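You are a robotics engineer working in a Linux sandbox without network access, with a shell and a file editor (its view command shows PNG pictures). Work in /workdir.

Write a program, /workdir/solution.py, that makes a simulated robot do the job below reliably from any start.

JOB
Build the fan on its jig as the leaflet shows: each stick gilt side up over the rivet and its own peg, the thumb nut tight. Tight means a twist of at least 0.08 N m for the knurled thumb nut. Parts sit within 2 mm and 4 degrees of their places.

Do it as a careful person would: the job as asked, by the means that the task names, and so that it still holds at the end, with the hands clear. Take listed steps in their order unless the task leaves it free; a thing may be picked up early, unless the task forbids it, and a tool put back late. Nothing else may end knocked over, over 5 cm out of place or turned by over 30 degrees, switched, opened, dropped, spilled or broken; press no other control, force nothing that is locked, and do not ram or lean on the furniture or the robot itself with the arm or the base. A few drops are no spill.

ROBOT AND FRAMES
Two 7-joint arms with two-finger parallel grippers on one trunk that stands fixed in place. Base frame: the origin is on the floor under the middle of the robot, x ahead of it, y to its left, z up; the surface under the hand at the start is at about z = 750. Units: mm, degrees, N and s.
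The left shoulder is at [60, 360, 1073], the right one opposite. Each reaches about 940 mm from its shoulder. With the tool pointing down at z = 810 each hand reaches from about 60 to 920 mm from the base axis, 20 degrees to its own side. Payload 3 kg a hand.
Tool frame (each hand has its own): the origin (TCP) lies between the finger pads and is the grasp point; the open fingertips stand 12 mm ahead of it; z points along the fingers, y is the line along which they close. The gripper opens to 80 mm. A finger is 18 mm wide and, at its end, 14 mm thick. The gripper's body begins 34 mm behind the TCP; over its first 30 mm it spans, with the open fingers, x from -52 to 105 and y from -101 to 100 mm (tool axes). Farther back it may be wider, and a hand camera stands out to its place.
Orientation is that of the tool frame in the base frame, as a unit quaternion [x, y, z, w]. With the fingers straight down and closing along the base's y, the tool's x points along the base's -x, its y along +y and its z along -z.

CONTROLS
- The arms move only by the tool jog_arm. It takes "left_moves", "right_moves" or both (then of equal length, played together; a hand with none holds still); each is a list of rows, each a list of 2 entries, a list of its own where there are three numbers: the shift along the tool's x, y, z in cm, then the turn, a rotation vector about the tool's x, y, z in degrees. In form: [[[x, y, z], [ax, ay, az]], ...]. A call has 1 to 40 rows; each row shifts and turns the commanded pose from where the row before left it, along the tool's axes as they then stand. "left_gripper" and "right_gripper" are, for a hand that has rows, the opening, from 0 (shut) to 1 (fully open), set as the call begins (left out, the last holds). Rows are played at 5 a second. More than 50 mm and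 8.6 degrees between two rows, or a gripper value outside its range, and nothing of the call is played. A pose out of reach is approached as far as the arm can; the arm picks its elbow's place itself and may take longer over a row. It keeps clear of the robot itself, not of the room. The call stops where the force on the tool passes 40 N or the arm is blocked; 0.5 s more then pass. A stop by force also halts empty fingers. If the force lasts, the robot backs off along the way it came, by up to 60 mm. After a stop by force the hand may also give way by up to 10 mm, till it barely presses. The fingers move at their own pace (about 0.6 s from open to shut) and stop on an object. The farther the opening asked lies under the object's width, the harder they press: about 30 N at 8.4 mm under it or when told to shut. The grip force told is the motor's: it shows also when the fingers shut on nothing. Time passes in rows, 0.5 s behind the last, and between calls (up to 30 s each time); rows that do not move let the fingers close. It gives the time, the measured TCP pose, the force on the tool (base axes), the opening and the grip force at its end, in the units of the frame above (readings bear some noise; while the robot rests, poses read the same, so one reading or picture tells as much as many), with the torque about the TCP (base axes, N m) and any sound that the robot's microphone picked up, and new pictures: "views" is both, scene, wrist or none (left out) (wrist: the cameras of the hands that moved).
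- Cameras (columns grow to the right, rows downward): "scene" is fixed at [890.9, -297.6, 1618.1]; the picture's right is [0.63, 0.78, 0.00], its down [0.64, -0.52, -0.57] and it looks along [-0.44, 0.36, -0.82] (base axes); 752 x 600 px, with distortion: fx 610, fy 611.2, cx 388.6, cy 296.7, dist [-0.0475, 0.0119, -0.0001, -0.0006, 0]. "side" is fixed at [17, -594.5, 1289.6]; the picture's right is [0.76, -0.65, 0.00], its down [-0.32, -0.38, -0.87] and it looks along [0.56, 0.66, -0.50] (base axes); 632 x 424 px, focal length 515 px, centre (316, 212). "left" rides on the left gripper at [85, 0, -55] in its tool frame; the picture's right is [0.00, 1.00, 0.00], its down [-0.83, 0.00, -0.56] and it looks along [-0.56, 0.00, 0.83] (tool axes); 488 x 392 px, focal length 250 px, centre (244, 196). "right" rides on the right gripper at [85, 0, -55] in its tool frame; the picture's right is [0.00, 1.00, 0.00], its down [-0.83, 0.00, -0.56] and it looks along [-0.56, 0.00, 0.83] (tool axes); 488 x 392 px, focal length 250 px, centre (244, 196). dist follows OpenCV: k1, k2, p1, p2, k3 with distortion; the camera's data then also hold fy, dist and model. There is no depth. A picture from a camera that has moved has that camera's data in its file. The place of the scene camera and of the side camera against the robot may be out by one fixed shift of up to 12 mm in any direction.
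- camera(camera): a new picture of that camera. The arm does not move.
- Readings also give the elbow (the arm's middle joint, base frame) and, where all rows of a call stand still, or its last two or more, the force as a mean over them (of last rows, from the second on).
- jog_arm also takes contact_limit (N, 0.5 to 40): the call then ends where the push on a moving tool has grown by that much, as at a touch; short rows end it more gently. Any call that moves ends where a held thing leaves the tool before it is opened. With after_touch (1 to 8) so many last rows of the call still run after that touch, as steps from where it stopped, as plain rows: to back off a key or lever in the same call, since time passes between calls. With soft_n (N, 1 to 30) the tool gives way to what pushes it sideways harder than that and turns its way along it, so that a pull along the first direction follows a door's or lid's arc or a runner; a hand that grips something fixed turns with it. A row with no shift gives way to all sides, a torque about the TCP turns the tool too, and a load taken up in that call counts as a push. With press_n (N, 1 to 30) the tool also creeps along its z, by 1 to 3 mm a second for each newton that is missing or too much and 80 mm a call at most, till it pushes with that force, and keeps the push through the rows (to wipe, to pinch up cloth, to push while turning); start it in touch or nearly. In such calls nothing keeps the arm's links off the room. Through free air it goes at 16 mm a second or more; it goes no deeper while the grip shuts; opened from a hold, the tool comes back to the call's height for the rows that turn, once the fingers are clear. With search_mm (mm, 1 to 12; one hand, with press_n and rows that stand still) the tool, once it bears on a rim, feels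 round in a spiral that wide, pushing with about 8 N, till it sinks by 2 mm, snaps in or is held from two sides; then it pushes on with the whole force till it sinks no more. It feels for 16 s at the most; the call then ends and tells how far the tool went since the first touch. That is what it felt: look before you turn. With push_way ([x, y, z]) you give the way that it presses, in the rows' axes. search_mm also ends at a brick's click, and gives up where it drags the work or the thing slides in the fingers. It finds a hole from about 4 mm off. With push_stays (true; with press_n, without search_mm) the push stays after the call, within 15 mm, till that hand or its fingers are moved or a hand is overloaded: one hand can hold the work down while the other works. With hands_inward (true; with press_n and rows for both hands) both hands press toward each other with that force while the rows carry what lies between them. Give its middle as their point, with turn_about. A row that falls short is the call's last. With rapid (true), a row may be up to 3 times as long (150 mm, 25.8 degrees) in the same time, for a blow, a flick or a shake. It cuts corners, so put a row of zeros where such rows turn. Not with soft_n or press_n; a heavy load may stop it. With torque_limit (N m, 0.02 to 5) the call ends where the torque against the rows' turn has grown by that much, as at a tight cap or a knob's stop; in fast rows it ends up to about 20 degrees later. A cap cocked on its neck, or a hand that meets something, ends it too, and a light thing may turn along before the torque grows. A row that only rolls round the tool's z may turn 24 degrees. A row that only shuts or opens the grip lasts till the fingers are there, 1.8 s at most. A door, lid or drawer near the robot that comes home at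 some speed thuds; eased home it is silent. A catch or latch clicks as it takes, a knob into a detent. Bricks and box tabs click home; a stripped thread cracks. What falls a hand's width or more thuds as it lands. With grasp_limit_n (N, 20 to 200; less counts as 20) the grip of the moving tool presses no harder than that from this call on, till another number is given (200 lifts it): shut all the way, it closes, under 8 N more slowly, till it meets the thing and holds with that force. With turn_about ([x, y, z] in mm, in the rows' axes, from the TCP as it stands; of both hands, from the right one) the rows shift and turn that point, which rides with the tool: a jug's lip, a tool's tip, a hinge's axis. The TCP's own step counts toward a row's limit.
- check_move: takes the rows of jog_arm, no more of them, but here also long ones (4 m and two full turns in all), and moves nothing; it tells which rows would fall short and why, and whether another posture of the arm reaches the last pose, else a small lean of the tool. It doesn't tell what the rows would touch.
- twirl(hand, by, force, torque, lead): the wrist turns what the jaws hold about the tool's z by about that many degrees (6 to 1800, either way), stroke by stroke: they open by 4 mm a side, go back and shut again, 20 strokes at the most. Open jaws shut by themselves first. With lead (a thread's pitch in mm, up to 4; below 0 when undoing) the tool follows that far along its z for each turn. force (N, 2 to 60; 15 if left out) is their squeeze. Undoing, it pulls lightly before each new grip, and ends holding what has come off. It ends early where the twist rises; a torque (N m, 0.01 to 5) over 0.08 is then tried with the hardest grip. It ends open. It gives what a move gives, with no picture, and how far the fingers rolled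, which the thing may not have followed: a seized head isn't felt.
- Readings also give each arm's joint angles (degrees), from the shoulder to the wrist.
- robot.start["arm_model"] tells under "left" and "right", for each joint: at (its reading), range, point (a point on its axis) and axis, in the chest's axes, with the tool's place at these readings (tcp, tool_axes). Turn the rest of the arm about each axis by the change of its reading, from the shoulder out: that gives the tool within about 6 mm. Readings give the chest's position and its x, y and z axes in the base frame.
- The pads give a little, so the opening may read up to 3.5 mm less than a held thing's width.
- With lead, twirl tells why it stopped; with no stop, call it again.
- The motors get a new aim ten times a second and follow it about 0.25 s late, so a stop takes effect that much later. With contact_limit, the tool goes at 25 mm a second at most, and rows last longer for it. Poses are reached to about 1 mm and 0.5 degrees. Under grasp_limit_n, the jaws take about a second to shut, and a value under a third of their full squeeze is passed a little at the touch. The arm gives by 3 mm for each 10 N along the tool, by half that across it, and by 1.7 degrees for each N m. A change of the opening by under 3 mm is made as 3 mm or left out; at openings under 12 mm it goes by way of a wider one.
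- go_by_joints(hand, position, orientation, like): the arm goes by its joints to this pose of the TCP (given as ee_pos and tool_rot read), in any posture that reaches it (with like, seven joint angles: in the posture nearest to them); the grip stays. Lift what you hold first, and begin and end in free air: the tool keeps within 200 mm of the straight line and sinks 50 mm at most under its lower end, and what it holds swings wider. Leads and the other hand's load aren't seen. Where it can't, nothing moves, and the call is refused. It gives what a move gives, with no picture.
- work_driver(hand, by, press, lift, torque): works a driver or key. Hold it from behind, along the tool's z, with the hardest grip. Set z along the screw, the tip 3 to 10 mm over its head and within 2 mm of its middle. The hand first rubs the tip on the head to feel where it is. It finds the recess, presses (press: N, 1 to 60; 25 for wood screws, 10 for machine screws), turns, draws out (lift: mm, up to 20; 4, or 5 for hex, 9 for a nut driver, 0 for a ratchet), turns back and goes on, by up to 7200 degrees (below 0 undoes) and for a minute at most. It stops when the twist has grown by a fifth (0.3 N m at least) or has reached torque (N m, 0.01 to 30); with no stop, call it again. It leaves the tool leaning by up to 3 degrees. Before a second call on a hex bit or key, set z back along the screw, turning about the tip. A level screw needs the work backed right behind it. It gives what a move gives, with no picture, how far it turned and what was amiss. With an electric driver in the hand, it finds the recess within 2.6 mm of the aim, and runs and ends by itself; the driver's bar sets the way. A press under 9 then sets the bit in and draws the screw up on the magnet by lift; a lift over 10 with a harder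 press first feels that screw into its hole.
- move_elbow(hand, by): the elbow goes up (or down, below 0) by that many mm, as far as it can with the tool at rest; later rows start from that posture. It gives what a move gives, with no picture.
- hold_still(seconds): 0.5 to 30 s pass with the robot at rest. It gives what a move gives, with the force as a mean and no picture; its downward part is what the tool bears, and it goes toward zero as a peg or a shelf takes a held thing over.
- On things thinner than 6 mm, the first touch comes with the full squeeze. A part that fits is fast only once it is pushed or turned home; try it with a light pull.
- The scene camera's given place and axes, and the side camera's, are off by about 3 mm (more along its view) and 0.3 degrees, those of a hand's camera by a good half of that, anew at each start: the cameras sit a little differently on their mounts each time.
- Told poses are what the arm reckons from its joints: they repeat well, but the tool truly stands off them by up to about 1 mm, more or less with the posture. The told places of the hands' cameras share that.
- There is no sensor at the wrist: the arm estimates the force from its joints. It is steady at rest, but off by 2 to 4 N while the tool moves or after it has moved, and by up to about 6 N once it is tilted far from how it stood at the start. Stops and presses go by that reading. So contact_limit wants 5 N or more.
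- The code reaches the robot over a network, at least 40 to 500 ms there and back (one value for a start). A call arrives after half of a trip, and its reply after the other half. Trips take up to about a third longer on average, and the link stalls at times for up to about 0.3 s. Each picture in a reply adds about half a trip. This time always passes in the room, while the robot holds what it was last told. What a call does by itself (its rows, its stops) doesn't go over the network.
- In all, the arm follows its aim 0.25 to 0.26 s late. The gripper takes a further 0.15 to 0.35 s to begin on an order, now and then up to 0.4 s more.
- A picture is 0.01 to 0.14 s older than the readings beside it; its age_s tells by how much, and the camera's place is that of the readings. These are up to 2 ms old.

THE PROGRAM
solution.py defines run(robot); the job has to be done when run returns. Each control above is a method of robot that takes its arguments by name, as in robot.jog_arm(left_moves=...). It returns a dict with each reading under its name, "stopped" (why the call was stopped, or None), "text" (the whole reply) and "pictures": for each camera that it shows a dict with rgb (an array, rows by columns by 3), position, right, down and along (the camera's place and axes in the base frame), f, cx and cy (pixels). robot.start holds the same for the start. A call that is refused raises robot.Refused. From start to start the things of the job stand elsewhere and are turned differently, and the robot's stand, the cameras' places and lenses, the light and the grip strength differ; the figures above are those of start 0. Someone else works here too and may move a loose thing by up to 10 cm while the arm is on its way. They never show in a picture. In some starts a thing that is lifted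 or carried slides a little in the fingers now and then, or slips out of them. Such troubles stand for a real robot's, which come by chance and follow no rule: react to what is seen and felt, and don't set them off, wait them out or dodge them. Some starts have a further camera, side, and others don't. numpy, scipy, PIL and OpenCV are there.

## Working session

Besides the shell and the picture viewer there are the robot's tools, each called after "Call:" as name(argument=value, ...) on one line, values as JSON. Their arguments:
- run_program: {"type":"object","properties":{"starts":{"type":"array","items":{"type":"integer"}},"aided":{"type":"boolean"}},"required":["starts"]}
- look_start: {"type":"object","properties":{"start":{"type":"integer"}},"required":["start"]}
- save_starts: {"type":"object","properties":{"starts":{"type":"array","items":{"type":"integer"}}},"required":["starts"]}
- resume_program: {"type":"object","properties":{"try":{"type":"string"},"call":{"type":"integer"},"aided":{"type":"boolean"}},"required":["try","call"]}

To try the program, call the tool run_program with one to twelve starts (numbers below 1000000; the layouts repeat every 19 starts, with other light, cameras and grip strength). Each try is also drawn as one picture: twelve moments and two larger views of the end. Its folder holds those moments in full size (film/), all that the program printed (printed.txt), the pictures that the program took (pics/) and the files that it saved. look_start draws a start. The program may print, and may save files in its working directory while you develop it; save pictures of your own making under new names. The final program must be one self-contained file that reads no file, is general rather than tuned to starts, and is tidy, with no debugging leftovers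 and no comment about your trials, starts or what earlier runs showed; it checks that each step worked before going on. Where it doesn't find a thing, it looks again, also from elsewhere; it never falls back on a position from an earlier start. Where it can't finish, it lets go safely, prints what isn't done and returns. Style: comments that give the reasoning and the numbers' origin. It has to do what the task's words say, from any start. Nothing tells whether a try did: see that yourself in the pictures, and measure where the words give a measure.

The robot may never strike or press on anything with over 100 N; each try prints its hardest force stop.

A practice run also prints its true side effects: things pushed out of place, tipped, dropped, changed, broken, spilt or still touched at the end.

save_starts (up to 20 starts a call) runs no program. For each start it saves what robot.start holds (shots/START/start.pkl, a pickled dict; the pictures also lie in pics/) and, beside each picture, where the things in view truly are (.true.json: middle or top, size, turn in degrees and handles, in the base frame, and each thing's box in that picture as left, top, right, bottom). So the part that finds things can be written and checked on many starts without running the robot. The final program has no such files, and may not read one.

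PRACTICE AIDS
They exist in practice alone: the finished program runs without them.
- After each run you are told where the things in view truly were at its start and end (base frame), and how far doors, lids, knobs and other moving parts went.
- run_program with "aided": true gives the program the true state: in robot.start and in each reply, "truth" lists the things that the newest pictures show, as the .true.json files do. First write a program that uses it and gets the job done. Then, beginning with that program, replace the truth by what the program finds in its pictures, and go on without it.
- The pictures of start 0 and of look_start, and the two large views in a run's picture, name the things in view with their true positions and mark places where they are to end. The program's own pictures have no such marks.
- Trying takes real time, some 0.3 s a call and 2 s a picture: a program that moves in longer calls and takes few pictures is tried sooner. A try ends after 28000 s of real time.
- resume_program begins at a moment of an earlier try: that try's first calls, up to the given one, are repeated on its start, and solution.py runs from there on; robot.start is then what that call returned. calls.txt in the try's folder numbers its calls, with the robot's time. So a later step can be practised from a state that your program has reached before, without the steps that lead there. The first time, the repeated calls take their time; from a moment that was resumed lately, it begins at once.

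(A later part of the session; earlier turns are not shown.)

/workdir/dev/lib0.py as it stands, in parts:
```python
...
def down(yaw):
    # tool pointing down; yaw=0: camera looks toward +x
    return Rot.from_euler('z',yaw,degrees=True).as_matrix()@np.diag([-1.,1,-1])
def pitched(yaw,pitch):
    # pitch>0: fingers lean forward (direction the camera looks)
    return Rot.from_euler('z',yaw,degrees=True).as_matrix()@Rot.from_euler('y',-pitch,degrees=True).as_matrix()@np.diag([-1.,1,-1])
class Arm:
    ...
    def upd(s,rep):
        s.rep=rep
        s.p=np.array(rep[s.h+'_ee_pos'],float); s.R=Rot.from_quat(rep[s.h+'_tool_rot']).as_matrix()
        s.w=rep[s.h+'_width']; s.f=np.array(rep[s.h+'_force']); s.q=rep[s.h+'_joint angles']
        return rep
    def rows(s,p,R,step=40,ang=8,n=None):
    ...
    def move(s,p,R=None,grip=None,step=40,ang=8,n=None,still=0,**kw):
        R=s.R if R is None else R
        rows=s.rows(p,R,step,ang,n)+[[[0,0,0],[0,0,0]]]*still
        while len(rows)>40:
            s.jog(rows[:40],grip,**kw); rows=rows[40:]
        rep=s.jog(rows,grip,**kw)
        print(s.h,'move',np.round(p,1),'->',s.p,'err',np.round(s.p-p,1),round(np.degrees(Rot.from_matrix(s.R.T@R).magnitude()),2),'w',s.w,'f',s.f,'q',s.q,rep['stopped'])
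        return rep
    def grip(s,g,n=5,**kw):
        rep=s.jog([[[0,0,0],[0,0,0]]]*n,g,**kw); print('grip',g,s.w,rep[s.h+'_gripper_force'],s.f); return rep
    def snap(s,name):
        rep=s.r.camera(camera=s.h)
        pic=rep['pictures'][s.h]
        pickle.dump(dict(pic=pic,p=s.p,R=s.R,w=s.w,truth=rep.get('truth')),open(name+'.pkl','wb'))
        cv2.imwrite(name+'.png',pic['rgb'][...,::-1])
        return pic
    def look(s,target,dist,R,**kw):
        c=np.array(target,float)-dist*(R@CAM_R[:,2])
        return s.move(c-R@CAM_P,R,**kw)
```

View /tmp/m.png

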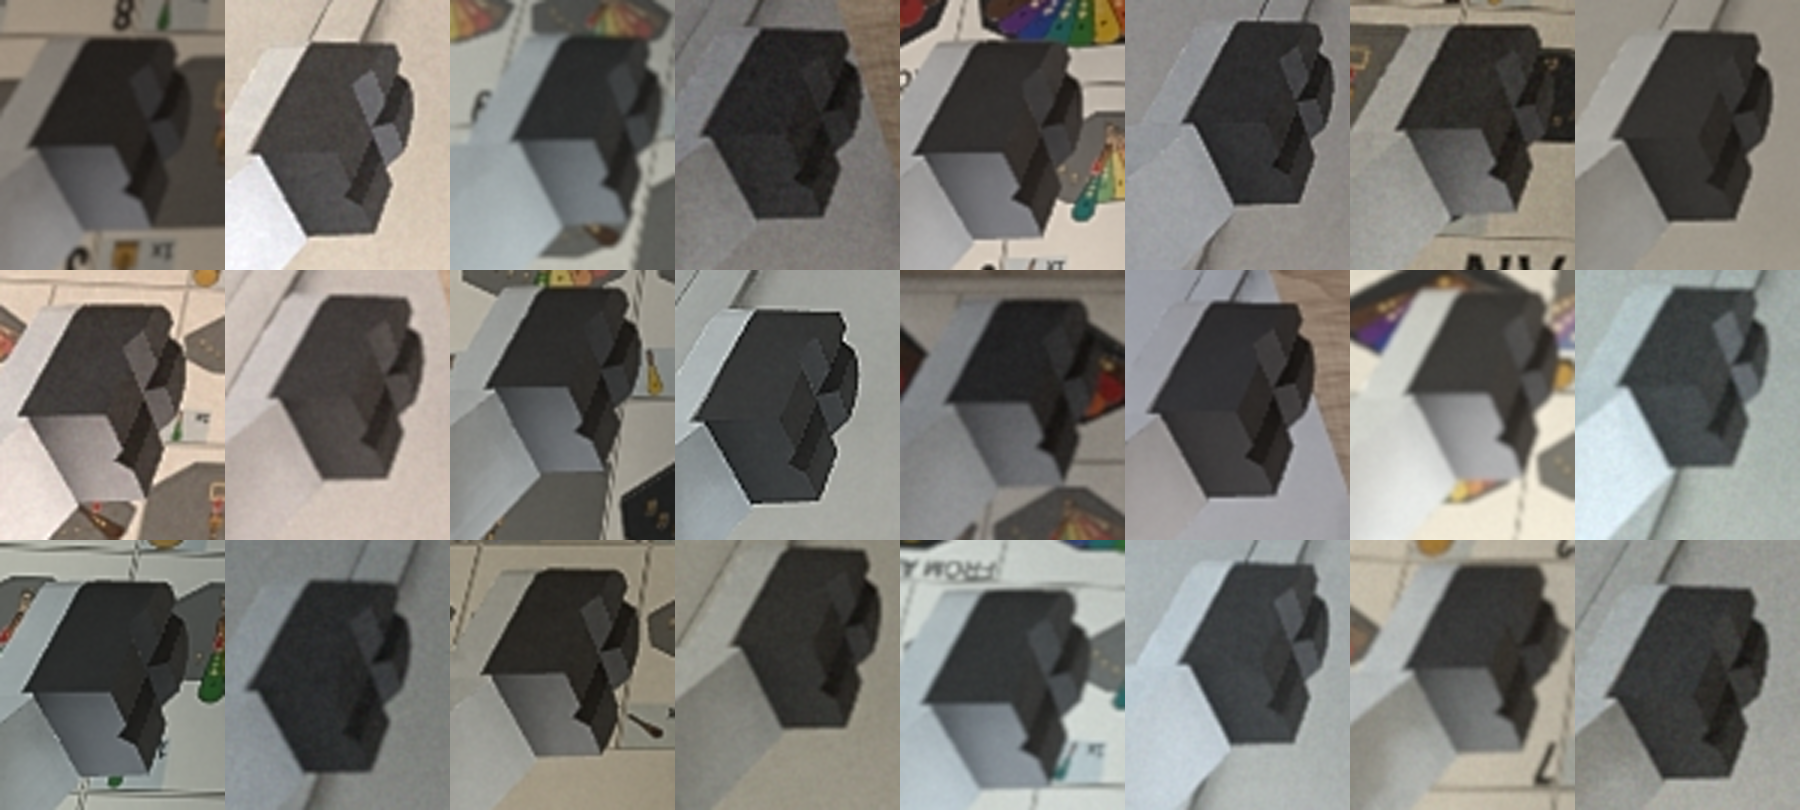

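```bash
cd /workdir; python3 - <<'EOF'
s=open('dev/lib0.py').read()
s=s.replace("""        pic=rep['pictures'][s.h]
""","""        pic=rep['pictures'][s.h]
        if s.h+'_ee_pos' in rep: s.upd(rep)
        else: print('no readings in camera reply')
""")
open('dev/lib0.py','w').write(s)
EOF
cat > dev/e5.py <<'EOF'
def T(rep,name):
    return [t for t in rep.get('truth',[]) if name in t['name']]
def run(robot):
    L=Arm(robot,'left');Rr=Arm(robot,'right')
    j=np.array(T(robot.start,'jig')[0]['centre']);j[2]=771
    for A,B in ((L,Rr),(Rr,L)):
        sg=1 if A is L else -1
        B.move([450,-420*sg,1080],down(0))
        A.move([450,j[1]+50*sg,980],down(0))
        k=0
        for yaw,pitch,d,off in ((0,-34,250,[-10,0,0]),(0,-34,160,[20,0,0]),(0,0,170,[0,0,0]),(60,0,170,[0,0,0]),(-60,0,170,[0,0,0]),(-100*sg,0,170,[-20,0,0]),(-100*sg,-34,200,[-20,0,0]),(-170*sg,0,170,[-20,0,0])):
            A.look(j+off,d,pitched(yaw,pitch),still=2);A.snap(f'{A.h}_c{k}');k+=1
        A.move([450,j[1],900],down(-90*sg))
        A.move([420,j[1]+190*sg,850],down(0),still=2);A.snap(f'{A.h}_f80')
        A.grip(.5);A.snap(f'{A.h}_f40')
        A.grip(.2);A.snap(f'{A.h}_f16')
        A.grip(1)
        print(A.rep['text'][:0])
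    r=robot.check_move(right_moves=A.rows([343,-206,780],down(-90),n=1)+[[[0,0,0],[0,0,-100]],[[0,0,0],[0,0,-100]],[[0,0,0],[0,0,-170]],[[90,0,0],[0,0,0]]])
    print(r.keys(),r['text'])
EOF
cat dev/lib0.py dev/e5.py > solution.py
```

```text
(no output)
```

Call:
run_program(starts=[1,3,5], aided=true)

```text
start 1: the program ran to its end; ended at 86 s after 53 calls; force stops 0; side effects: none; picture: runs/006_start1/film.png
truly, at the start (base frame, mm): fan jig middle [493.0, 50.0, 780.0], turned -90.0 degrees; fan rivet middle [308.0, 286.0, 775.0], turned -58.0 degrees; fan guard stick middle [373.0, 347.0, 770.0], turned 90.0 degrees; red fan stick middle [538.0, -246.0, 770.0], turned -90.0 degrees; orange fan stick middle [503.0, 347.0, 770.0], turned 90.0 degrees; yellow fan stick middle [343.0, -246.0, 770.0], turned -90.0 degrees; green fan stick middle [603.0, -246.0, 770.0], turned -90.0 degrees; teal fan stick middle [438.0, 347.0, 770.0], turned 90.0 degrees; blue fan stick middle [408.0, -246.0, 770.0], turned -90.0 degrees; purple fan stick middle [568.0, 347.0, 770.0], turned 90.0 degrees; fan guard stick middle [473.0, -246.0, 770.0], turned -90.0 degrees; knurled thumb nut middle [626.0, -74.0, 766.0], turned 148.0 degrees; fan kit board middle [468.0, 50.0, 759.0], turned -90.0 degrees; fan leaflet middle [789.0, -4.0, 883.0], turned -96.0 degrees
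truly, at the end (base frame, mm): fan jig middle [493.0, 50.0, 780.0], turned -90.0 degrees; fan rivet middle [308.0, 286.0, 775.0], turned -58.0 degrees; fan guard stick middle [373.0, 347.0, 770.0], turned 90.0 degrees; red fan stick middle [538.0, -246.0, 770.0], turned -90.0 degrees; orange fan stick middle [503.0, 347.0, 770.0], turned 90.0 degrees; yellow fan stick middle [343.0, -246.0, 770.0], turned -90.0 degrees; green fan stick middle [603.0, -246.0, 770.0], turned -90.0 degrees; teal fan stick middle [438.0, 347.0, 770.0], turned 90.0 degrees; blue fan stick middle [408.0, -246.0, 770.0], turned -90.0 degrees; purple fan stick middle [568.0, 347.0, 770.0], turned 90.0 degrees; fan guard stick middle [473.0, -246.0, 770.0], turned -90.0 degrees; knurled thumb nut middle [626.0, -74.0, 766.0], turned 148.0 degrees; fan kit board middle [468.0, 50.0, 759.0], turned -90.0 degrees; fan leaflet middle [789.0, -4.0, 883.0], turned -96.0 degrees
r [-0.8  0.6  1.4] 0.34 w 79.9 f [ 0.6 -1.9  1.4] q [-5.7, -27.7, -2.9, 145.0, -1.6, 62.5, -7.4] None
right move [450.   0. 980.] -> [4.513e+02 3.000e-01 9.778e+02] err [ 1.3  0.3 -2.2] 0.49 w 79.9 f [-0.8 -0.3 -0.5] q [21.7, 4.4, 21.1, 128.1, -2.4, 48.2, 44.4] None
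right move [521.8  50.  927.8] -> [521.8  49.7 927.6] err [-0.  -0.3 -0.2] 0.03 w 79.9 f [ 1.1 -0.8 -1.2] q [19.8, 39.8, 20.5, 83.6, 7.7, 85.6, 36.7] None
no readings in camera reply
right move [552.2  50.  837.9] -> [552.4  49.9 837.6] err [ 0.2 -0.1 -0.3] 0.12 w 79.9 f [-1.9  0.2 -2.2] q [21.4, 52.2, 18.2, 75.4, 5.2, 82.0, 34.5] None
no readings in camera reply
right move [482.5  50.  856.6] -> [482.4  50.1 857.1] err [-0.1  0.1  0.5] 0.34 w 79.9 f [ 0.3 -1.7  0.4] q [31.3, 25.4, 12.8, 118.9, -8.8, 36.5, 49.8] None
no readings in camera reply
right move [487.7  40.9 856.6] -> [487.5  41.2 856.6] err [-0.2  0.3  0. ] 0.16 w 79.9 f [-1.1 -0.2 -0.4] q [20.3, 26.7, 22.9, 119.1, -16.8, 37.3, -5.3] None
no readings in camera reply
right move [487.7  59.1 856.6] -> [488.1  58.4 856.1] err [ 0.4 -0.7 -0.5] 0.11 w 79.9 f [-0.1 -0.8 -0.8] q [43.0, 26.2, 1.3, 116.7, -0.8, 37.1, 104.9] None
no readings in camera reply
right move [474.8  39.6 856.6] -> [474.6  39.3 856.4] err [-0.2 -0.3 -0.2] 0.26 w 79.9 f [-0.6 -0.5 -1. ] q [14.4, 26.6, 29.4, 121.3, -21.7, 37.0, -41.1] None
no readings in camera reply
right move [466.2  88.4 877.8] -> [466.7  88.9 877.7] err [ 0.5  0.5 -0.1] 0.58 w 79.9 f [ 1.6 -0.2 -2.6] q [38.0, 39.8, 20.9, 91.1, -35.4, 81.7, -27.6] None
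no readings in camera reply
right move [483.4  48.2 856.6] -> [483.4  47.9 856.9] err [ 0.  -0.3  0.3] 0.47 w 79.9 f [-0.5  0.3  0.8] q [5.0, 31.8, 39.6, 118.0, -31.5, 40.4, -105.1] None
no readings in camera reply
right move [450.  50. 900.] -> [449.6  50.6 899.7] err [-0.4  0.6 -0.3] 0.23 w 79.9 f [-0.6 -0.1  0.1] q [16.3, 19.7, 30.5, 123.3, -15.3, 40.8, -33.1] None
right move [ 420. -140.  850.] -> [ 420.9 -140.6  849.8] err [ 0.9 -0.6 -0.2] 0.28 w 79.9 f [-0.9 -0.4 -0.5] q [14.3, 5.5, 16.2, 152.2, -3.6, 22.5, 33.5] None
no readings in camera reply
grip 0.5 39.9 0.0 [-0.8 -0.2 -0.3]
no readings in camera reply
grip 0.2 15.8 0.1 [-0.8 -0.3 -0.3]
no readings in camera reply
grip 1 79.9 0.2 [-0.8 -0.3 -0.3]

dict_keys(['stopped', 'text', 'right hand would fall short', 'truth', 'pictures']) right hand would fall short: row 5 (row 5: the arm would meet the robot's body; short by 378.0 mm and 0.0 degrees; no clear posture reaches the last pose from here)

start 3: the program ran to its end; ended at 80 s after 53 calls; force stops 0; side effects: none; picture: runs/006_start3/film.png
truly, at the start (base frame, mm): fan jig middle [493.0, 50.0, 780.0], turned -90.0 degrees; fan rivet middle [350.0, 96.0, 775.0], turned -46.0 degrees; fan guard stick middle [373.0, 347.0, 770.0], turned 90.0 degrees; red fan stick middle [538.0, -246.0, 770.0], turned -90.0 degrees; orange fan stick middle [503.0, 347.0, 770.0], turned 90.0 degrees; yellow fan stick middle [343.0, -246.0, 770.0], turned -90.0 degrees; green fan stick middle [603.0, -246.0, 770.0], turned -90.0 degrees; teal fan stick middle [438.0, 347.0, 770.0], turned 90.0 degrees; blue fan stick middle [408.0, -246.0, 770.0], turned -90.0 degrees; purple fan stick middle [568.0, 347.0, 770.0], turned 90.0 degrees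; fan guard stick middle [473.0, -246.0, 770.0], turned -90.0 degrees; knurled thumb nut middle [321.0, 207.0, 766.0], turned 154.0 degrees; fan leaflet middle [782.0, 14.0, 883.0], turned -93.0 degrees; fan kit board middle [468.0, 50.0, 759.0], turned -90.0 degrees
truly, at the end (base frame, mm): fan jig middle [493.0, 50.0, 780.0], turned -90.0 degrees; fan rivet middle [350.0, 96.0, 775.0], turned -46.0 degrees; fan guard stick middle [373.0, 347.0, 770.0], turned 90.0 degrees; red fan stick middle [538.0, -246.0, 770.0], turned -90.0 degrees; orange fan stick middle [503.0, 347.0, 770.0], turned 90.0 degrees; yellow fan stick middle [343.0, -246.0, 770.0], turned -90.0 degrees; green fan stick middle [603.0, -246.0, 770.0], turned -90.0 degrees; teal fan stick middle [438.0, 347.0, 770.0], turned 90.0 degrees; blue fan stick middle [408.0, -246.0, 770.0], turned -90.0 degrees; purple fan stick middle [568.0, 347.0, 770.0], turned 90.0 degrees; fan guard stick middle [473.0, -246.0, 770.0], turned -90.0 degrees; knurled thumb nut middle [321.0, 207.0, 766.0], turned 154.0 degrees; fan kit board middle [468.0, 50.0, 759.0], turned -90.0 degrees; fan leaflet middle [782.0, 14.0, 883.0], turned -93.0 degrees
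[ 450.7  421.  1080.5] err [0.7 1.  0.5] 0.16 w 79.9 f [ 0.9  0.5 -1.7] q [-10.6, -27.4, 1.6, 144.9, 0.9, 62.3, -9.7] None
right move [450.   0. 980.] -> [453.3  -1.  978.7] err [ 3.3 -1.  -1.3] 0.38 w 79.9 f [ 1.3  1.3 -0.7] q [16.8, 4.6, 25.8, 128.0, -2.9, 48.2, 44.6] None
right move [521.8  50.  927.8] -> [520.9  50.7 928.5] err [-0.9  0.7  0.7] 0.4 w 79.9 f [-0.2  0.7  2.7] q [16.8, 40.4, 24.6, 83.9, 5.5, 85.2, 38.0] None
no readings in camera reply
right move [552.2  50.  837.9] -> [552.2  49.6 837.7] err [ 0.  -0.4 -0.2] 0.23 w 79.9 f [-0.1 -0.4  2.6] q [19.2, 52.9, 21.5, 75.3, 2.4, 82.1, 35.9] None
no readings in camera reply
right move [482.5  50.  856.6] -> [483.2  50.4 857. ] err [0.7 0.4 0.4] 0.53 w 79.9 f [-1.6  1.   0.3] q [27.8, 26.1, 16.4, 118.5, -11.6, 37.2, 52.3] None
no readings in camera reply
right move [487.7  40.9 856.6] -> [487.4  41.3 855.9] err [-0.3  0.4 -0.7] 0.28 w 79.9 f [ 0.4 -0.4 -1.4] q [16.7, 27.6, 26.6, 118.9, -19.7, 37.9, -3.8] None
no readings in camera reply
right move [487.7  59.1 856.6] -> [487.7  58.9 855.8] err [-0.  -0.2 -0.8] 0.3 w 79.9 f [ 0.5 -0.3 -1.4] q [38.3, 26.3, 6.1, 116.9, -4.3, 36.8, 107.4] None
no readings in camera reply
right move [474.8  39.6 856.6] -> [475.   39.5 856.1] err [ 0.2 -0.1 -0.5] 0.42 w 79.9 f [ 1.2  0.8 -3.1] q [9.8, 28.2, 34.1, 120.7, -25.3, 38.2, -39.4] None
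no readings in camera reply
right move [466.2  88.4 877.8] -> [466.4  88.1 877.1] err [ 0.2 -0.3 -0.7] 0.29 w 79.9 f [ 2.3 -0.7 -1. ] q [35.1, 40.5, 24.7, 91.3, -37.9, 82.5, -25.8] None
no readings in camera reply
right move [483.4  48.2 856.6] -> [484.   48.7 857.1] err [0.6 0.5 0.5] 0.29 w 79.9 f [ 0.9  0.3 -2.2] q [0.1, 34.6, 45.0, 117.2, -36.3, 42.7, -102.3] None
no readings in camera reply
right move [450.  50. 900.] -> [449.2  50.5 899.2] err [-0.8  0.5 -0.8] 0.44 w 79.9 f [ 1.2 -0.8 -0.6] q [10.8, 20.9, 36.1, 123.3, -18.8, 41.1, -30.1] None
right move [ 420. -140.  850.] -> [ 421.4 -140.6  851.5] err [ 1.4 -0.6  1.5] 0.43 w 79.9 f [-0.7  1.   0.8] q [8.5, 5.5, 21.8, 152.1, -5.8, 22.8, 35.2] None
no readings in camera reply
grip 0.5 39.9 0.0 [-0.5  0.8  0.8]
no readings in camera reply
grip 0.2 15.8 0.0 [-0.4  0.9  0.7]
no readings in camera reply
grip 1 79.9 0.1 [-0.5  1.   0.9]

dict_keys(['stopped', 'text', 'right hand would fall short', 'truth', 'pictures']) right hand would fall short: row 5 (row 5: the arm would meet the robot's body; short by 373.0 mm and 0.0 degrees; no clear posture reaches the last pose from here)

start 5: the program ran to its end; ended at 77 s after 53 calls; force stops 0; side effects: none; picture: runs/006_start5/film.png
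truly, at the start (base frame, mm): fan jig middle [493.0, 50.0, 780.0], turned -90.0 degrees; fan rivet middle [256.0, 79.0, 766.0], turned 86.0 degrees; fan guard stick middle [373.0, 347.0, 770.0], turned 90.0 degrees; red fan stick middle [538.0, -246.0, 770.0], turned -90.0 degrees; orange fan stick middle [503.0, 347.0, 770.0], turned 90.0 degrees; yellow fan stick middle [343.0, -246.0, 770.0], turned -90.0 degrees; green fan stick middle [603.0, -246.0, 770.0], turned -90.0 degrees; teal fan stick middle [438.0, 347.0, 770.0], turned 90.0 degrees; blue fan stick middle [408.0, -246.0, 770.0], turned -90.0 degrees; purple fan stick middle [568.0, 347.0, 770.0], turned 90.0 degrees; fan guard stick middle [473.0, -246.0, 770.0], turned -90.0 degrees; knurled thumb nut middle [357.0, 128.0, 766.0], turned 72.0 degrees; fan leaflet middle [768.0, 5.0, 883.0], turned -88.0 degrees; fan kit board middle [468.0, 50.0, 759.0], turned -90.0 degrees
truly, at the end (base frame, mm): fan jig middle [493.0, 50.0, 780.0], turned -90.0 degrees; fan rivet middle [256.0, 79.0, 766.0], turned 86.0 degrees; fan guard stick middle [373.0, 347.0, 770.0], turned 90.0 degrees; red fan stick middle [538.0, -246.0, 770.0], turned -90.0 degrees; orange fan stick middle [503.0, 347.0, 770.0], turned 90.0 degrees; yellow fan stick middle [343.0, -246.0, 770.0], turned -90.0 degrees; green fan stick middle [603.0, -246.0, 770.0], turned -90.0 degrees; teal fan stick middle [438.0, 347.0, 770.0], turned 90.0 degrees; blue fan stick middle [408.0, -246.0, 770.0], turned -90.0 degrees; purple fan stick middle [568.0, 347.0, 770.0], turned 90.0 degrees; fan guard stick middle [473.0, -246.0, 770.0], turned -90.0 degrees; knurled thumb nut middle [357.0, 128.0, 766.0], turned 72.0 degrees; fan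 kit board middle [468.0, 50.0, 759.0], turned -90.0 degrees; fan leaflet middle [768.0, 5.0, 883.0], turned -88.0 degrees
3  419.6 1081.2] err [ 0.3 -0.4  1.2] 0.28 w 80.0 f [-1.  -0.6 -1.1] q [-8.1, -27.4, -0.6, 144.8, -0.1, 62.6, -8.8] None
right move [450.   0. 980.] -> [450.3  -1.2 978.5] err [ 0.3 -1.2 -1.5] 0.47 w 80.0 f [ 1.1  0.1 -0.2] q [16.7, 4.2, 26.1, 128.4, -2.6, 48.2, 44.6] None
right move [521.8  50.  927.8] -> [520.8  51.5 928.2] err [-1.   1.5  0.4] 0.37 w 80.0 f [ 0.8  0.4 -2.1] q [17.0, 40.6, 24.7, 83.6, 5.1, 85.4, 38.2] None
no readings in camera reply
right move [552.2  50.  837.9] -> [552.6  49.8 837.8] err [ 0.4 -0.2 -0.1] 0.23 w 80.0 f [ 0.6  0.5 -1.7] q [18.9, 52.8, 21.7, 75.5, 2.4, 81.9, 36.1] None
no readings in camera reply
right move [482.5  50.  856.6] -> [482.3  50.1 856.9] err [-0.2  0.1  0.3] 0.38 w 80.0 f [ 1.9  0.6 -1.3] q [27.6, 25.9, 16.6, 118.8, -11.9, 36.8, 51.9] None
no readings in camera reply
right move [487.7  40.9 856.6] -> [487.4  40.8 856.6] err [-0.3 -0.1  0. ] 0.48 w 80.0 f [ 1.5  0.9 -1.2] q [16.7, 27.3, 26.5, 119.1, -19.9, 37.6, -2.9] None
no readings in camera reply
right move [487.7  59.1 856.6] -> [488.2  58.6 856.7] err [ 0.5 -0.5  0.1] 0.28 w 80.0 f [ 1.  -0.7  0.3] q [39.7, 26.3, 4.7, 116.7, -3.3, 37.3, 106.3] None
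no readings in camera reply
right move [474.8  39.6 856.6] -> [474.8  39.8 856. ] err [-0.   0.2 -0.6] 0.33 w 80.0 f [ 1.2  1.  -1. ] q [9.8, 28.2, 34.2, 120.6, -25.7, 38.5, -38.7] None
no readings in camera reply
right move [466.2  88.4 877.8] -> [465.4  88.4 878.9] err [-0.8 -0.   1.1] 0.29 w 80.0 f [0.8 0.1 0. ] q [34.6, 40.3, 25.2, 91.6, -38.0, 82.4, -26.1] None
no readings in camera reply
right move [483.4  48.2 856.6] -> [483.5  48.6 856.9] err [0.1 0.4 0.3] 0.55 w 80.0 f [ 0.   0.2 -0.5] q [0.1, 34.5, 45.0, 117.4, -36.7, 42.4, -101.7] None
no readings in camera reply
right move [450.  50. 900.] -> [449.8  50.2 899.7] err [-0.2  0.2 -0.3] 0.36 w 80.0 f [ 1.1 -0.3 -0.6] q [10.5, 21.0, 36.3, 123.2, -18.8, 41.3, -30.4] None
right move [ 420. -140.  850.] -> [ 422.1 -140.8  850. ] err [ 2.1 -0.8  0. ] 0.43 w 80.0 f [ 0.5  1.3 -1.2] q [8.3, 5.8, 21.8, 151.9, -5.9, 23.0, 35.1] None
no readings in camera reply
grip 0.5 40.0 0.0 [ 0.5  1.3 -1.1]
no readings in camera reply
grip 0.2 15.9 0.0 [ 0.5  1.3 -1.1]
no readings in camera reply
grip 1 79.8 0.1 [ 0.5  1.3 -1.1]

dict_keys(['stopped', 'text', 'right hand would fall short', 'truth', 'pictures']) right hand would fall short: row 5 (row 5: the arm would meet the robot's body; short by 373.0 mm and 0.0 degrees; no clear posture reaches the last pose from here)
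```

```bash
cd /workdir; cat > dev/cal.py <<'EOF'
import pickle,numpy as np,cv2,sys
from scipy.optimize import least_squares
from scipy.spatial.transform import Rotation as Rot
np.set_printoptions(suppress=True,linewidth=170,precision=2)
def load(f):
    d=pickle.load(open(f,'rb'));p=d['pic']
    return dict(img=p['rgb'].astype(np.float32),pos=np.array(p['position']),R=np.c_[p['right'],p['down'],p['along']],tp=d['p'],tR=d['R'],w=d['w'])
def proj(pos,R,P):
    c=(P-pos)@R;return c[:,:2]/c[:,2:]*250+[244,196]
def edges(img,uv,n,reach,sign=-1,ch=0,thr=4):
    s=np.arange(-reach-1.5,reach+1.51,0.5);t=np.c_[-n[:,1],n[:,0]]
    prof=0
    for o in (-1,0,1):
        g=(uv+o*t)[:,None]+s[None,:,None]*n[:,None]
        prof=prof+cv2.remap(img[...,ch].copy(),g[...,0].astype(np.float32),g[...,1].astype(np.float32),cv2.INTER_CUBIC)/3
    d=sign*(prof[:,4:]+prof[:,3:-1]-prof[:,1:-3]-prof[:,:-4])/3;s=s[2:-2]
    k=1+np.argmax(d[:,1:-1]*np.exp(-.5*(s[1:-1]/reach/1.2)**2),1);i=np.arange(len(k))
    a,b,c=d[i,k-1],d[i,k],d[i,k+1]
    ok=(b>=a)&(b>=c)&(b>thr)&(uv[:,0]>5)&(uv[:,0]<482)&(uv[:,1]>5)&(uv[:,1]<386)
    off=s[k]+0.5*0.5*(a-c)/np.where(ok,a-2*b+c-1e-6,-1)
    return uv+off[:,None]*n,ok
def seg(a,b,n,trim=.1):
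    a,b=np.array(a,float),np.array(b,float);f=np.linspace(trim,1-trim,n)[:,None]
    return a+(b-a)*f,np.tile((b-a)/np.linalg.norm(b-a),(n,1))
def poly(c,z,n,trim=.1):
    r=[seg([*c[i],z],[*c[(i+1)%len(c)],z],n,trim) for i in range(len(c))]
    return np.vstack([x[0] for x in r]),np.vstack([x[1] for x in r])
def circ(c,r,n):
    a=np.arange(n)*2*np.pi/n
    return np.array(c)+r*np.c_[np.cos(a),np.sin(a),0*a],np.c_[-np.sin(a),np.cos(a),0*a]
def fingermask(uv,w=80):
    u=np.abs(uv[:,0]-244);return (uv[:,1]>258)&(u>85)&(u<175+(uv[:,1]-258)*1.6)
G0=dict(a=-22,av=35,b=78,bv=165,c=141,cv=152,d=188,dv=70,top=12,so=12,si=7.5,sz=17,pr=135,pa=14,pz=17,pd=2.2,rr=6)
def model(g):
    C=[(g['a'],-g['av']),(g['b'],-g['bv']),(g['c'],-g['cv']),(g['d'],-g['dv']),(g['d'],g['dv']),(g['c'],g['cv']),(g['b'],g['bv']),(g['a'],g['av'])]
    parts=[poly(C,g['top'],12)]
    sq=lambda h:[(-h,-h),(h,-h),(h,h),(-h,h)]
    parts+=[poly(sq(g['so']),g['sz'],6,.2),poly(sq(g['si'])[::-1],g['sz'],4,.25)]
    for i in range(9):
        a=np.radians((4-i)*g['pa']);parts.append(circ([g['pr']*np.cos(a),g['pr']*np.sin(a),g['pz']+i*g['pd']],g['rr'],16))
    P=np.vstack([p[0] for p in parts]);T=np.vstack([p[1] for p in parts])
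    kind=np.concatenate([np.full(len(p[0]),min(i,3)) for i,p in enumerate(parts)])
    return P,T,kind
if __name__=='__main__':
    sets=[(s,h,[load(f'runs/006_start{s}/{h}_c{k}.pkl') for k in range(8)]) for s in (1,3,5) for h in ('left','right')]
    keys=list(G0);ng=len(keys);NS=len(sets)
    x=np.r_[[G0[k] for k in keys],410,np.zeros(NS*(7+8*3))]
    def cam(x,si,k):
        b=ng+1+si*31;v=sets[si][2][k]
        return v['pos']+v['tR']@x[b:b+3]+x[b+7+3*k:b+10+3*k],v['R']@Rot.from_rotvec(np.radians(x[b+3:b+6])).as_matrix(),x[b+6]
    def world(x):
        P,T,kind=model(dict(zip(keys,x)));return P+[x[ng],50,759],T,kind
    for reach in (9,5,3,2,1.5):
        P,T,kind=world(x);obs=[]
        for si,(s,h,V) in enumerate(sets):
            for k,v in enumerate(V):
                pos,R,_=cam(x,si,k);uv=proj(pos,R,P);t=proj(pos,R,P+T*.1)-uv;t/=np.linalg.norm(t,axis=1)[:,None]
                O=np.cross(T,[0,0,1]);n=np.c_[t[:,1],-t[:,0]];n*=np.sign(((proj(pos,R,P+O*.1)-uv)*n).sum(1))[:,None]
                m,ok=edges(v['img'],uv,n,reach,np.where(kind==0,1,-1)[:,None])
                facing=((pos-P)*O).sum(1)>0
                ok&=~fingermask(uv)&~((kind==0)&facing)
                obs.append((si,k,np.where(ok)[0],m[ok],n[ok]))
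        def res(x,detail=False):
            P,T,kind=world(x);r=[]
            for si,k,idx,m,n in obs:
                pos,R,bias=cam(x,si,k);r.append((((proj(pos,R,P[idx])-m)*n).sum(1)+bias*np.where(kind[idx]==0,-1,1))/.3)
            if detail:return r
            r=np.concatenate(r);r=np.sign(r)*np.sqrt(2*np.log1p(r**2/2))
            for si in range(NS):
                b=ng+1+si*31;r=np.r_[r,x[b:b+3]/3,x[b+3:b+6]/.3,x[b+6]/.2,x[b+7:b+31]/.4]
            return np.r_[r,(x[ng]+(x[0]+x[6])/2-493)/.05]
        x=least_squares(res,x,max_nfev=8).x
    print(dict(zip(keys,np.round(x[:ng],2).tolist())),x[ng])
    print('rms',np.median(np.abs(np.concatenate(res(x,True))))*.3)
    out={}
    for si,(s,h,V) in enumerate(sets):
        b=ng+1+si*31;print(s,h,'mount',x[b:b+3],x[b+3:b+6],'bias',x[b+6],'posture',x[b+7:b+31].reshape(-1,3).std(0),np.abs(x[b+7:b+31]).max())
        told=np.array([v['tR'].T@(v['pos']-v['tp']) for v in V]);print('   told',told.mean(0),told.std(0),'true',told.mean(0)+x[b:b+3])
        out[s,h]=x[b:b+7]
    print(x[ng+1+7:ng+1+31].reshape(-1,3))
    pickle.dump(out,open('/tmp/mounts.pkl','wb'))
EOF
time python3 dev/cal.py
```

```text
{'a': -24.65, 'av': 34.94, 'b': 75.07, 'bv': 164.54, 'c': 139.56, 'cv': 149.74, 'd': 184.72, 'dv': 69.76, 'top': 12.48, 'so': 11.47, 'si': 7.49, 'sz': 17.52, 'pr': 134.83, 'pa': 14.0, 'pz': 18.51, 'pd': 2.09, 'rr': 6.06} 413.0808338718588
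rms 0.09537812544166306
1 left mount [ 0.79 -2.51 -0.41] [ 0.03  0.04 -0.15] bias 0.3280625653939543 posture [0.29 0.34 0.11] 1.2370334296745944
   told [ 84.86   0.36 -54.42] [0.72 0.5  0.32] true [ 85.65  -2.15 -54.83]
1 right mount [-0.72  0.79  0.42] [-0.16  0.07 -0.11] bias 0.14809275402268188 posture [0.16 0.16 0.14] 0.4522220984294635
   told [ 85.07   0.34 -54.77] [0.5  0.41 0.26] true [ 84.35   1.13 -54.35]
3 left mount [-1.32 -1.52 -1.18] [ 0.11 -0.02  0.13] bias 0.15959722157681472 posture [0.57 0.43 0.17] 2.337560221571733
   told [ 85.06   0.58 -54.04] [1.13 0.94 0.39] true [ 83.74  -0.94 -55.22]
3 right mount [-0.93 -0.91  1.  ] [-0.09 -0.06  0.07] bias 0.1511465819871078 posture [0.45 0.46 0.13] 1.588648094962738
   told [ 85.08   0.36 -54.57] [0.78 0.63 0.25] true [ 84.16  -0.55 -53.56]
5 left mount [ 0.62  1.5  -2.73] [-0.07  0.09 -0.08] bias 0.10461416821718995 posture [0.35 0.37 0.13] 1.5725730659425814
   told [ 84.29  -0.01 -54.24] [0.71 1.08 0.35] true [ 84.91   1.48 -56.97]
5 right mount [0.12 0.89 1.9 ] [0.02 0.05 0.05] bias 0.016548927455859706 posture [0.53 0.36 0.31] 1.981180546132137
   told [ 84.66   0.11 -54.83] [0.62 0.84 0.33] true [ 84.78   1.   -52.93]
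[[-0.67 -0.16  0.02]
 [-0.76 -0.51 -0.05]
 [-0.6  -0.38 -0.1 ]
 [-1.06 -0.73 -0.03]
 [-0.19 -0.73  0.04]
 [-0.15 -0.69 -0.03]
 [-0.33 -1.14  0.03]
 [-0.51 -1.24  0.29]]
real	0m22.996s
user	0m31.871s
sys	0m0.436s
```

```bash
cd /workdir; cat > /tmp/t.py <<'EOF'
import sys;sys.path.insert(0,'dev')
from cal import *
al=np.array([-0.562,0,0.827]);al/=np.linalg.norm(al);M=np.c_[[0,1,0],np.cross(al,[0,1,0]),al]
for s in (3,5):
  for h in ('left','right'):
    print(s,h)
    for k in ['c%d'%i for i in range(8)]+['f80','f40','f16']:
        v=load(f'runs/006_start{s}/{h}_{k}.pkl');Rt=v['R']@M.T
        print(k,v['pos']-v['tp']-Rt@[85,0,-55],Rt.T@(v['pos']-v['tp'])-[85,0,-55],np.degrees(Rot.from_matrix(v['tR'].T@Rt).as_rotvec()))
EOF
python3 /tmp/t.py
```

```text
3 left
c0 [ 0.57  1.57 -0.84] [-0.94  1.58  0.37] [ 0.04 -0.06  0.01]
c1 [ 1.06  1.55 -1.09] [-1.49  1.55  0.32] [ 0.02 -0.09 -0.05]
c2 [ 0.49  1.49 -0.88] [-0.51  1.49  0.87] [-0.   -0.08 -0.13]
c3 [ 0.46  1.3  -0.98] [-1.36  0.25  0.98] [ 0.04 -0.02 -0.13]
c4 [ 0.61  1.67 -0.77] [1.13 1.36 0.79] [-0.04 -0.03 -0.1 ]
c5 [ 0.24  1.49 -0.89] [ 1.52 -0.02  0.89] [-0.05 -0.1  -0.08]
c6 [ 0.69  1.41 -1.02] [0.7  0.43 1.68] [-0.   -0.06 -0.04]
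c7 [ 0.74  1.3  -1.15] [ 0.96 -1.15  1.14] [-0.03 -0.02 -0.05]
f80 [ 0.74  1.68 -0.99] [-0.73  1.67  1.  ] [ 0.   -0.03 -0.05]
f40 [ 0.74  1.66 -0.99] [-0.73  1.64  0.99] [ 0.   -0.03 -0.03]
f16 [ 0.74  1.66 -0.99] [-0.73  1.64  0.99] [ 0.   -0.03 -0.03]
3 right
c0 [-0.91  0.65 -0.15] [0.67 0.65 0.63] [ 0.12  0.06 -0.05]
c1 [-0.9   0.42 -0.35] [0.55 0.43 0.79] [ 0.03 -0.09 -0.04]
c2 [-1.1   0.36 -0.58] [1.08 0.36 0.59] [-0.02 -0.04 -0.09]
c3 [-1.05  0.45 -0.39] [0.13 1.14 0.39] [ 0.01 -0.04  0.04]
c4 [-0.83  0.21 -0.2 ] [ 0.61 -0.61  0.19] [-0.04 -0.08 -0.07]
c5 [-0.74  0.47 -0.22] [-0.6   0.65  0.22] [ 0.08  0.03 -0.03]
c6 [-0.91  0.55 -0.38] [-0.79  0.81 -0.07] [ 0.07 -0.1   0.04]
c7 [-1.05  0.6  -0.45] [-1.14 -0.4   0.46] [-0.08  0.08  0.  ]
f80 [-1.2  0.5 -0.3] [1.21 0.52 0.29] [-0.05 -0.09 -0.05]
f40 [-1.1   0.42 -0.3 ] [1.11 0.45 0.3 ] [-0.04 -0.09 -0.07]
f16 [-1.2   0.42 -0.3 ] [1.21 0.45 0.3 ] [-0.04 -0.09 -0.07]
5 left
c0 [ 1.   -0.8  -1.07] [-1.43 -0.79  0.33] [-0.   -0.01  0.04]
c1 [ 1.2  -0.89 -0.82] [-1.45 -0.89  0.01] [-0.04 -0.06  0.03]
c2 [ 1.04 -1.14 -0.92] [-1.04 -1.14  0.93] [-0.03 -0.02  0.05]
c3 [ 1.41 -0.81 -0.92] [-0.01 -1.63  0.93] [0.09 0.05 0.03]
c4 [ 1.14 -0.74 -1.14] [-1.21  0.6   1.13] [-0.06 -0.11  0.08]
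c5 [ 1.24 -0.65 -0.79] [-0.43  1.35  0.78] [-0.08 -0.02  0.09]
c6 [ 1.03 -0.65 -1.15] [-1.03  1.13  0.69] [-0.02 -0.02 -0.04]
c7 [ 0.94 -0.82 -1.03] [0.79 0.97 1.02] [ 0.03  0.03 -0.01]
f80 [ 1.11 -0.75 -0.82] [-1.12 -0.75  0.82] [-0.07 -0.01  0.02]
f40 [ 1.12 -0.87 -0.83] [-1.11 -0.88  0.82] [-0.07 -0.12  0.04]
f16 [ 1.12 -0.77 -0.73] [-1.11 -0.78  0.72] [-0.07 -0.12  0.04]
5 right
c0 [ 0.65  0.68 -0.19] [-0.64  0.68 -0.21] [-0.07 -0.14  0.08]
c1 [0.8  0.91 0.05] [-0.63  0.91 -0.49] [ 0.   -0.09  0.02]
c2 [ 0.81  0.85 -0.47] [-0.82  0.85  0.48] [ 0.03 -0.13  0.16]
c3 [ 0.9   0.66 -0.16] [-1.03 -0.44  0.17] [ 0.01 -0.02  0.09]
c4 [ 0.42  0.95 -0.13] [0.6  0.84 0.14] [-0.01 -0.07  0.04]
c5 [ 0.73  0.85 -0.41] [-0.72 -0.85  0.42] [ 0.07 -0.04  0.06]
c6 [ 0.92  0.97 -0.17] [-0.75 -1.06 -0.31] [ 0.05 -0.06  0.15]
c7 [ 0.87  0.81 -0.31] [ 0.72 -0.96  0.31] [-0.05 -0.03  0.  ]
f80 [0.79 0.76 0.17] [-0.79  0.76 -0.19] [-0.04 -0.1   0.05]
f40 [0.79 0.78 0.07] [-0.79  0.77 -0.09] [-0.04 -0.1   0.15]
f16 [0.69 0.78 0.17] [-0.68  0.77 -0.18] [-0.04 -0.1   0.15]
```

```bash
cd /workdir; cat > /tmp/t.py <<'EOF'
import sys;sys.path.insert(0,'dev')
from cal import *
al=np.array([-0.5627,0,0.8267]);al/=np.linalg.norm(al);M=np.c_[[0,1,0],np.cross(al,[0,1,0]),al]
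sets=[(s,h,[load(f'runs/006_start{s}/{h}_c{k}.pkl') for k in range(8)]) for s in (1,3,5) for h in ('left','right')]
g=dict(a=-25,av=35,b=75,bv=165,c=140,cv=150,d=185,dv=70,top=12,so=11.5,si=7.5,sz=17,pr=135,pa=14,pz=18,pd=2.1,rr=6)
P,T,kind=model(g);P=P+[413,50,759];O=np.cross(T,[0,0,1])
out={}
for s,h,V in sets:
    x=np.zeros(7+24+3)
    def cam(x,k):
        v=V[k];Rt=v['R']@M.T
        return v['tp']+Rt@([85,0,-55]+x[:3])+x[7+3*k:10+3*k]+x[31:34],v['R']@Rot.from_rotvec(np.radians(x[3:6])).as_matrix(),x[6]
    for reach in (9,5,3,2,1.5):
        obs=[]
        for k,v in enumerate(V):
            pos,R,_=cam(x,k);uv=proj(pos,R,P);t=proj(pos,R,P+T*.1)-uv;t/=np.linalg.norm(t,axis=1)[:,None]
            n=np.c_[t[:,1],-t[:,0]];n*=np.sign(((proj(pos,R,P+O*.1)-uv)*n).sum(1))[:,None]
            m,ok=edges(v['img'],uv,n,reach,np.where(kind==0,1,-1)[:,None])
            ok&=~fingermask(uv)&~((kind==0)&(((pos-P)*O).sum(1)>0))
            obs.append((k,np.where(ok)[0],m[ok],n[ok]))
        def res(x):
            r=[]
            for k,idx,m,n in obs:
                pos,R,bias=cam(x,k);r.append((((proj(pos,R,P[idx])-m)*n).sum(1)+bias*np.where(kind[idx]==0,-1,1))/.3)
            r=np.concatenate(r);r=np.sign(r)*np.sqrt(2*np.log1p(r**2/2))
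            return np.r_[r,x[:3]/3,x[3:6]/.3,x[6]/.2,x[7:31]/.3,x[31:]/1.5]
        x=least_squares(res,x,max_nfev=8).x
    print(s,h,'mount',x[:3],x[3:6],'bias %.2f'%x[6],'base',x[31:],'posture',x[7:31].reshape(-1,3).std(0))
    out[s,h]=x[:7]
pickle.dump(out,open('/tmp/mounts.pkl','wb'))
ims=[]
for s,h in ((3,'left'),(5,'right')):
    v=load(f'runs/006_start{s}/{h}_f80.pkl');x=out[s,h];S=9
    im=cv2.resize(v['img'][250:350,75:175,::-1].astype(np.uint8),None,fx=S,fy=S,interpolation=cv2.INTER_CUBIC)
    R=M@Rot.from_rotvec(np.radians(x[3:6])).as_matrix()
    for X in (9,-9):
        for Y in (40,50):
            for Z in (9,-9):
                u=(proj([85,0,-55]+x[:3],R,np.array([[X,-Y,Z]]))[0]-[75,250]+.5)*S
                cv2.circle(im,tuple(int(a) for a in u),3,(0,0,255),-1);cv2.putText(im,f'{X},{Y},{Z}',(int(u[0])+4,int(u[1])),0,.5,(0,255,0),1)
    ims.append(im)
cv2.imwrite('/tmp/m.png',np.hstack(ims))
EOF
python3 /tmp/t.py
```

```text
1 left mount [ 0.88 -2.14 -0.14] [ 0.04  0.03 -0.14] bias 0.44 base [ 0.13 -0.15 -0.54] posture [0.06 0.13 0.1 ]
1 right mount [-0.45  0.82  0.03] [-0.15  0.09 -0.11] bias 0.27 base [-0.21  0.22 -0.87] posture [0.09 0.1  0.13]
3 left mount [-0.91 -0.75 -1.25] [ 0.13 -0.03  0.13] bias 0.28 base [ 0.06 -0.27 -1.28] posture [0.09 0.13 0.11]
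3 right mount [-0.52 -0.33 -0.  ] [-0.07 -0.05  0.07] bias 0.27 base [ 0.16 -0.5  -1.73] posture [0.15 0.16 0.13]
5 left mount [ 0.17  1.43 -2.65] [-0.04  0.08 -0.08] bias 0.21 base [ 0.07  0.01 -0.94] posture [0.1  0.12 0.11]
5 right mount [-0.06  1.2   0.97] [0.05 0.07 0.04] bias 0.12 base [ 0.37 -0.76 -1.29] posture [0.14 0.17 0.13]
```

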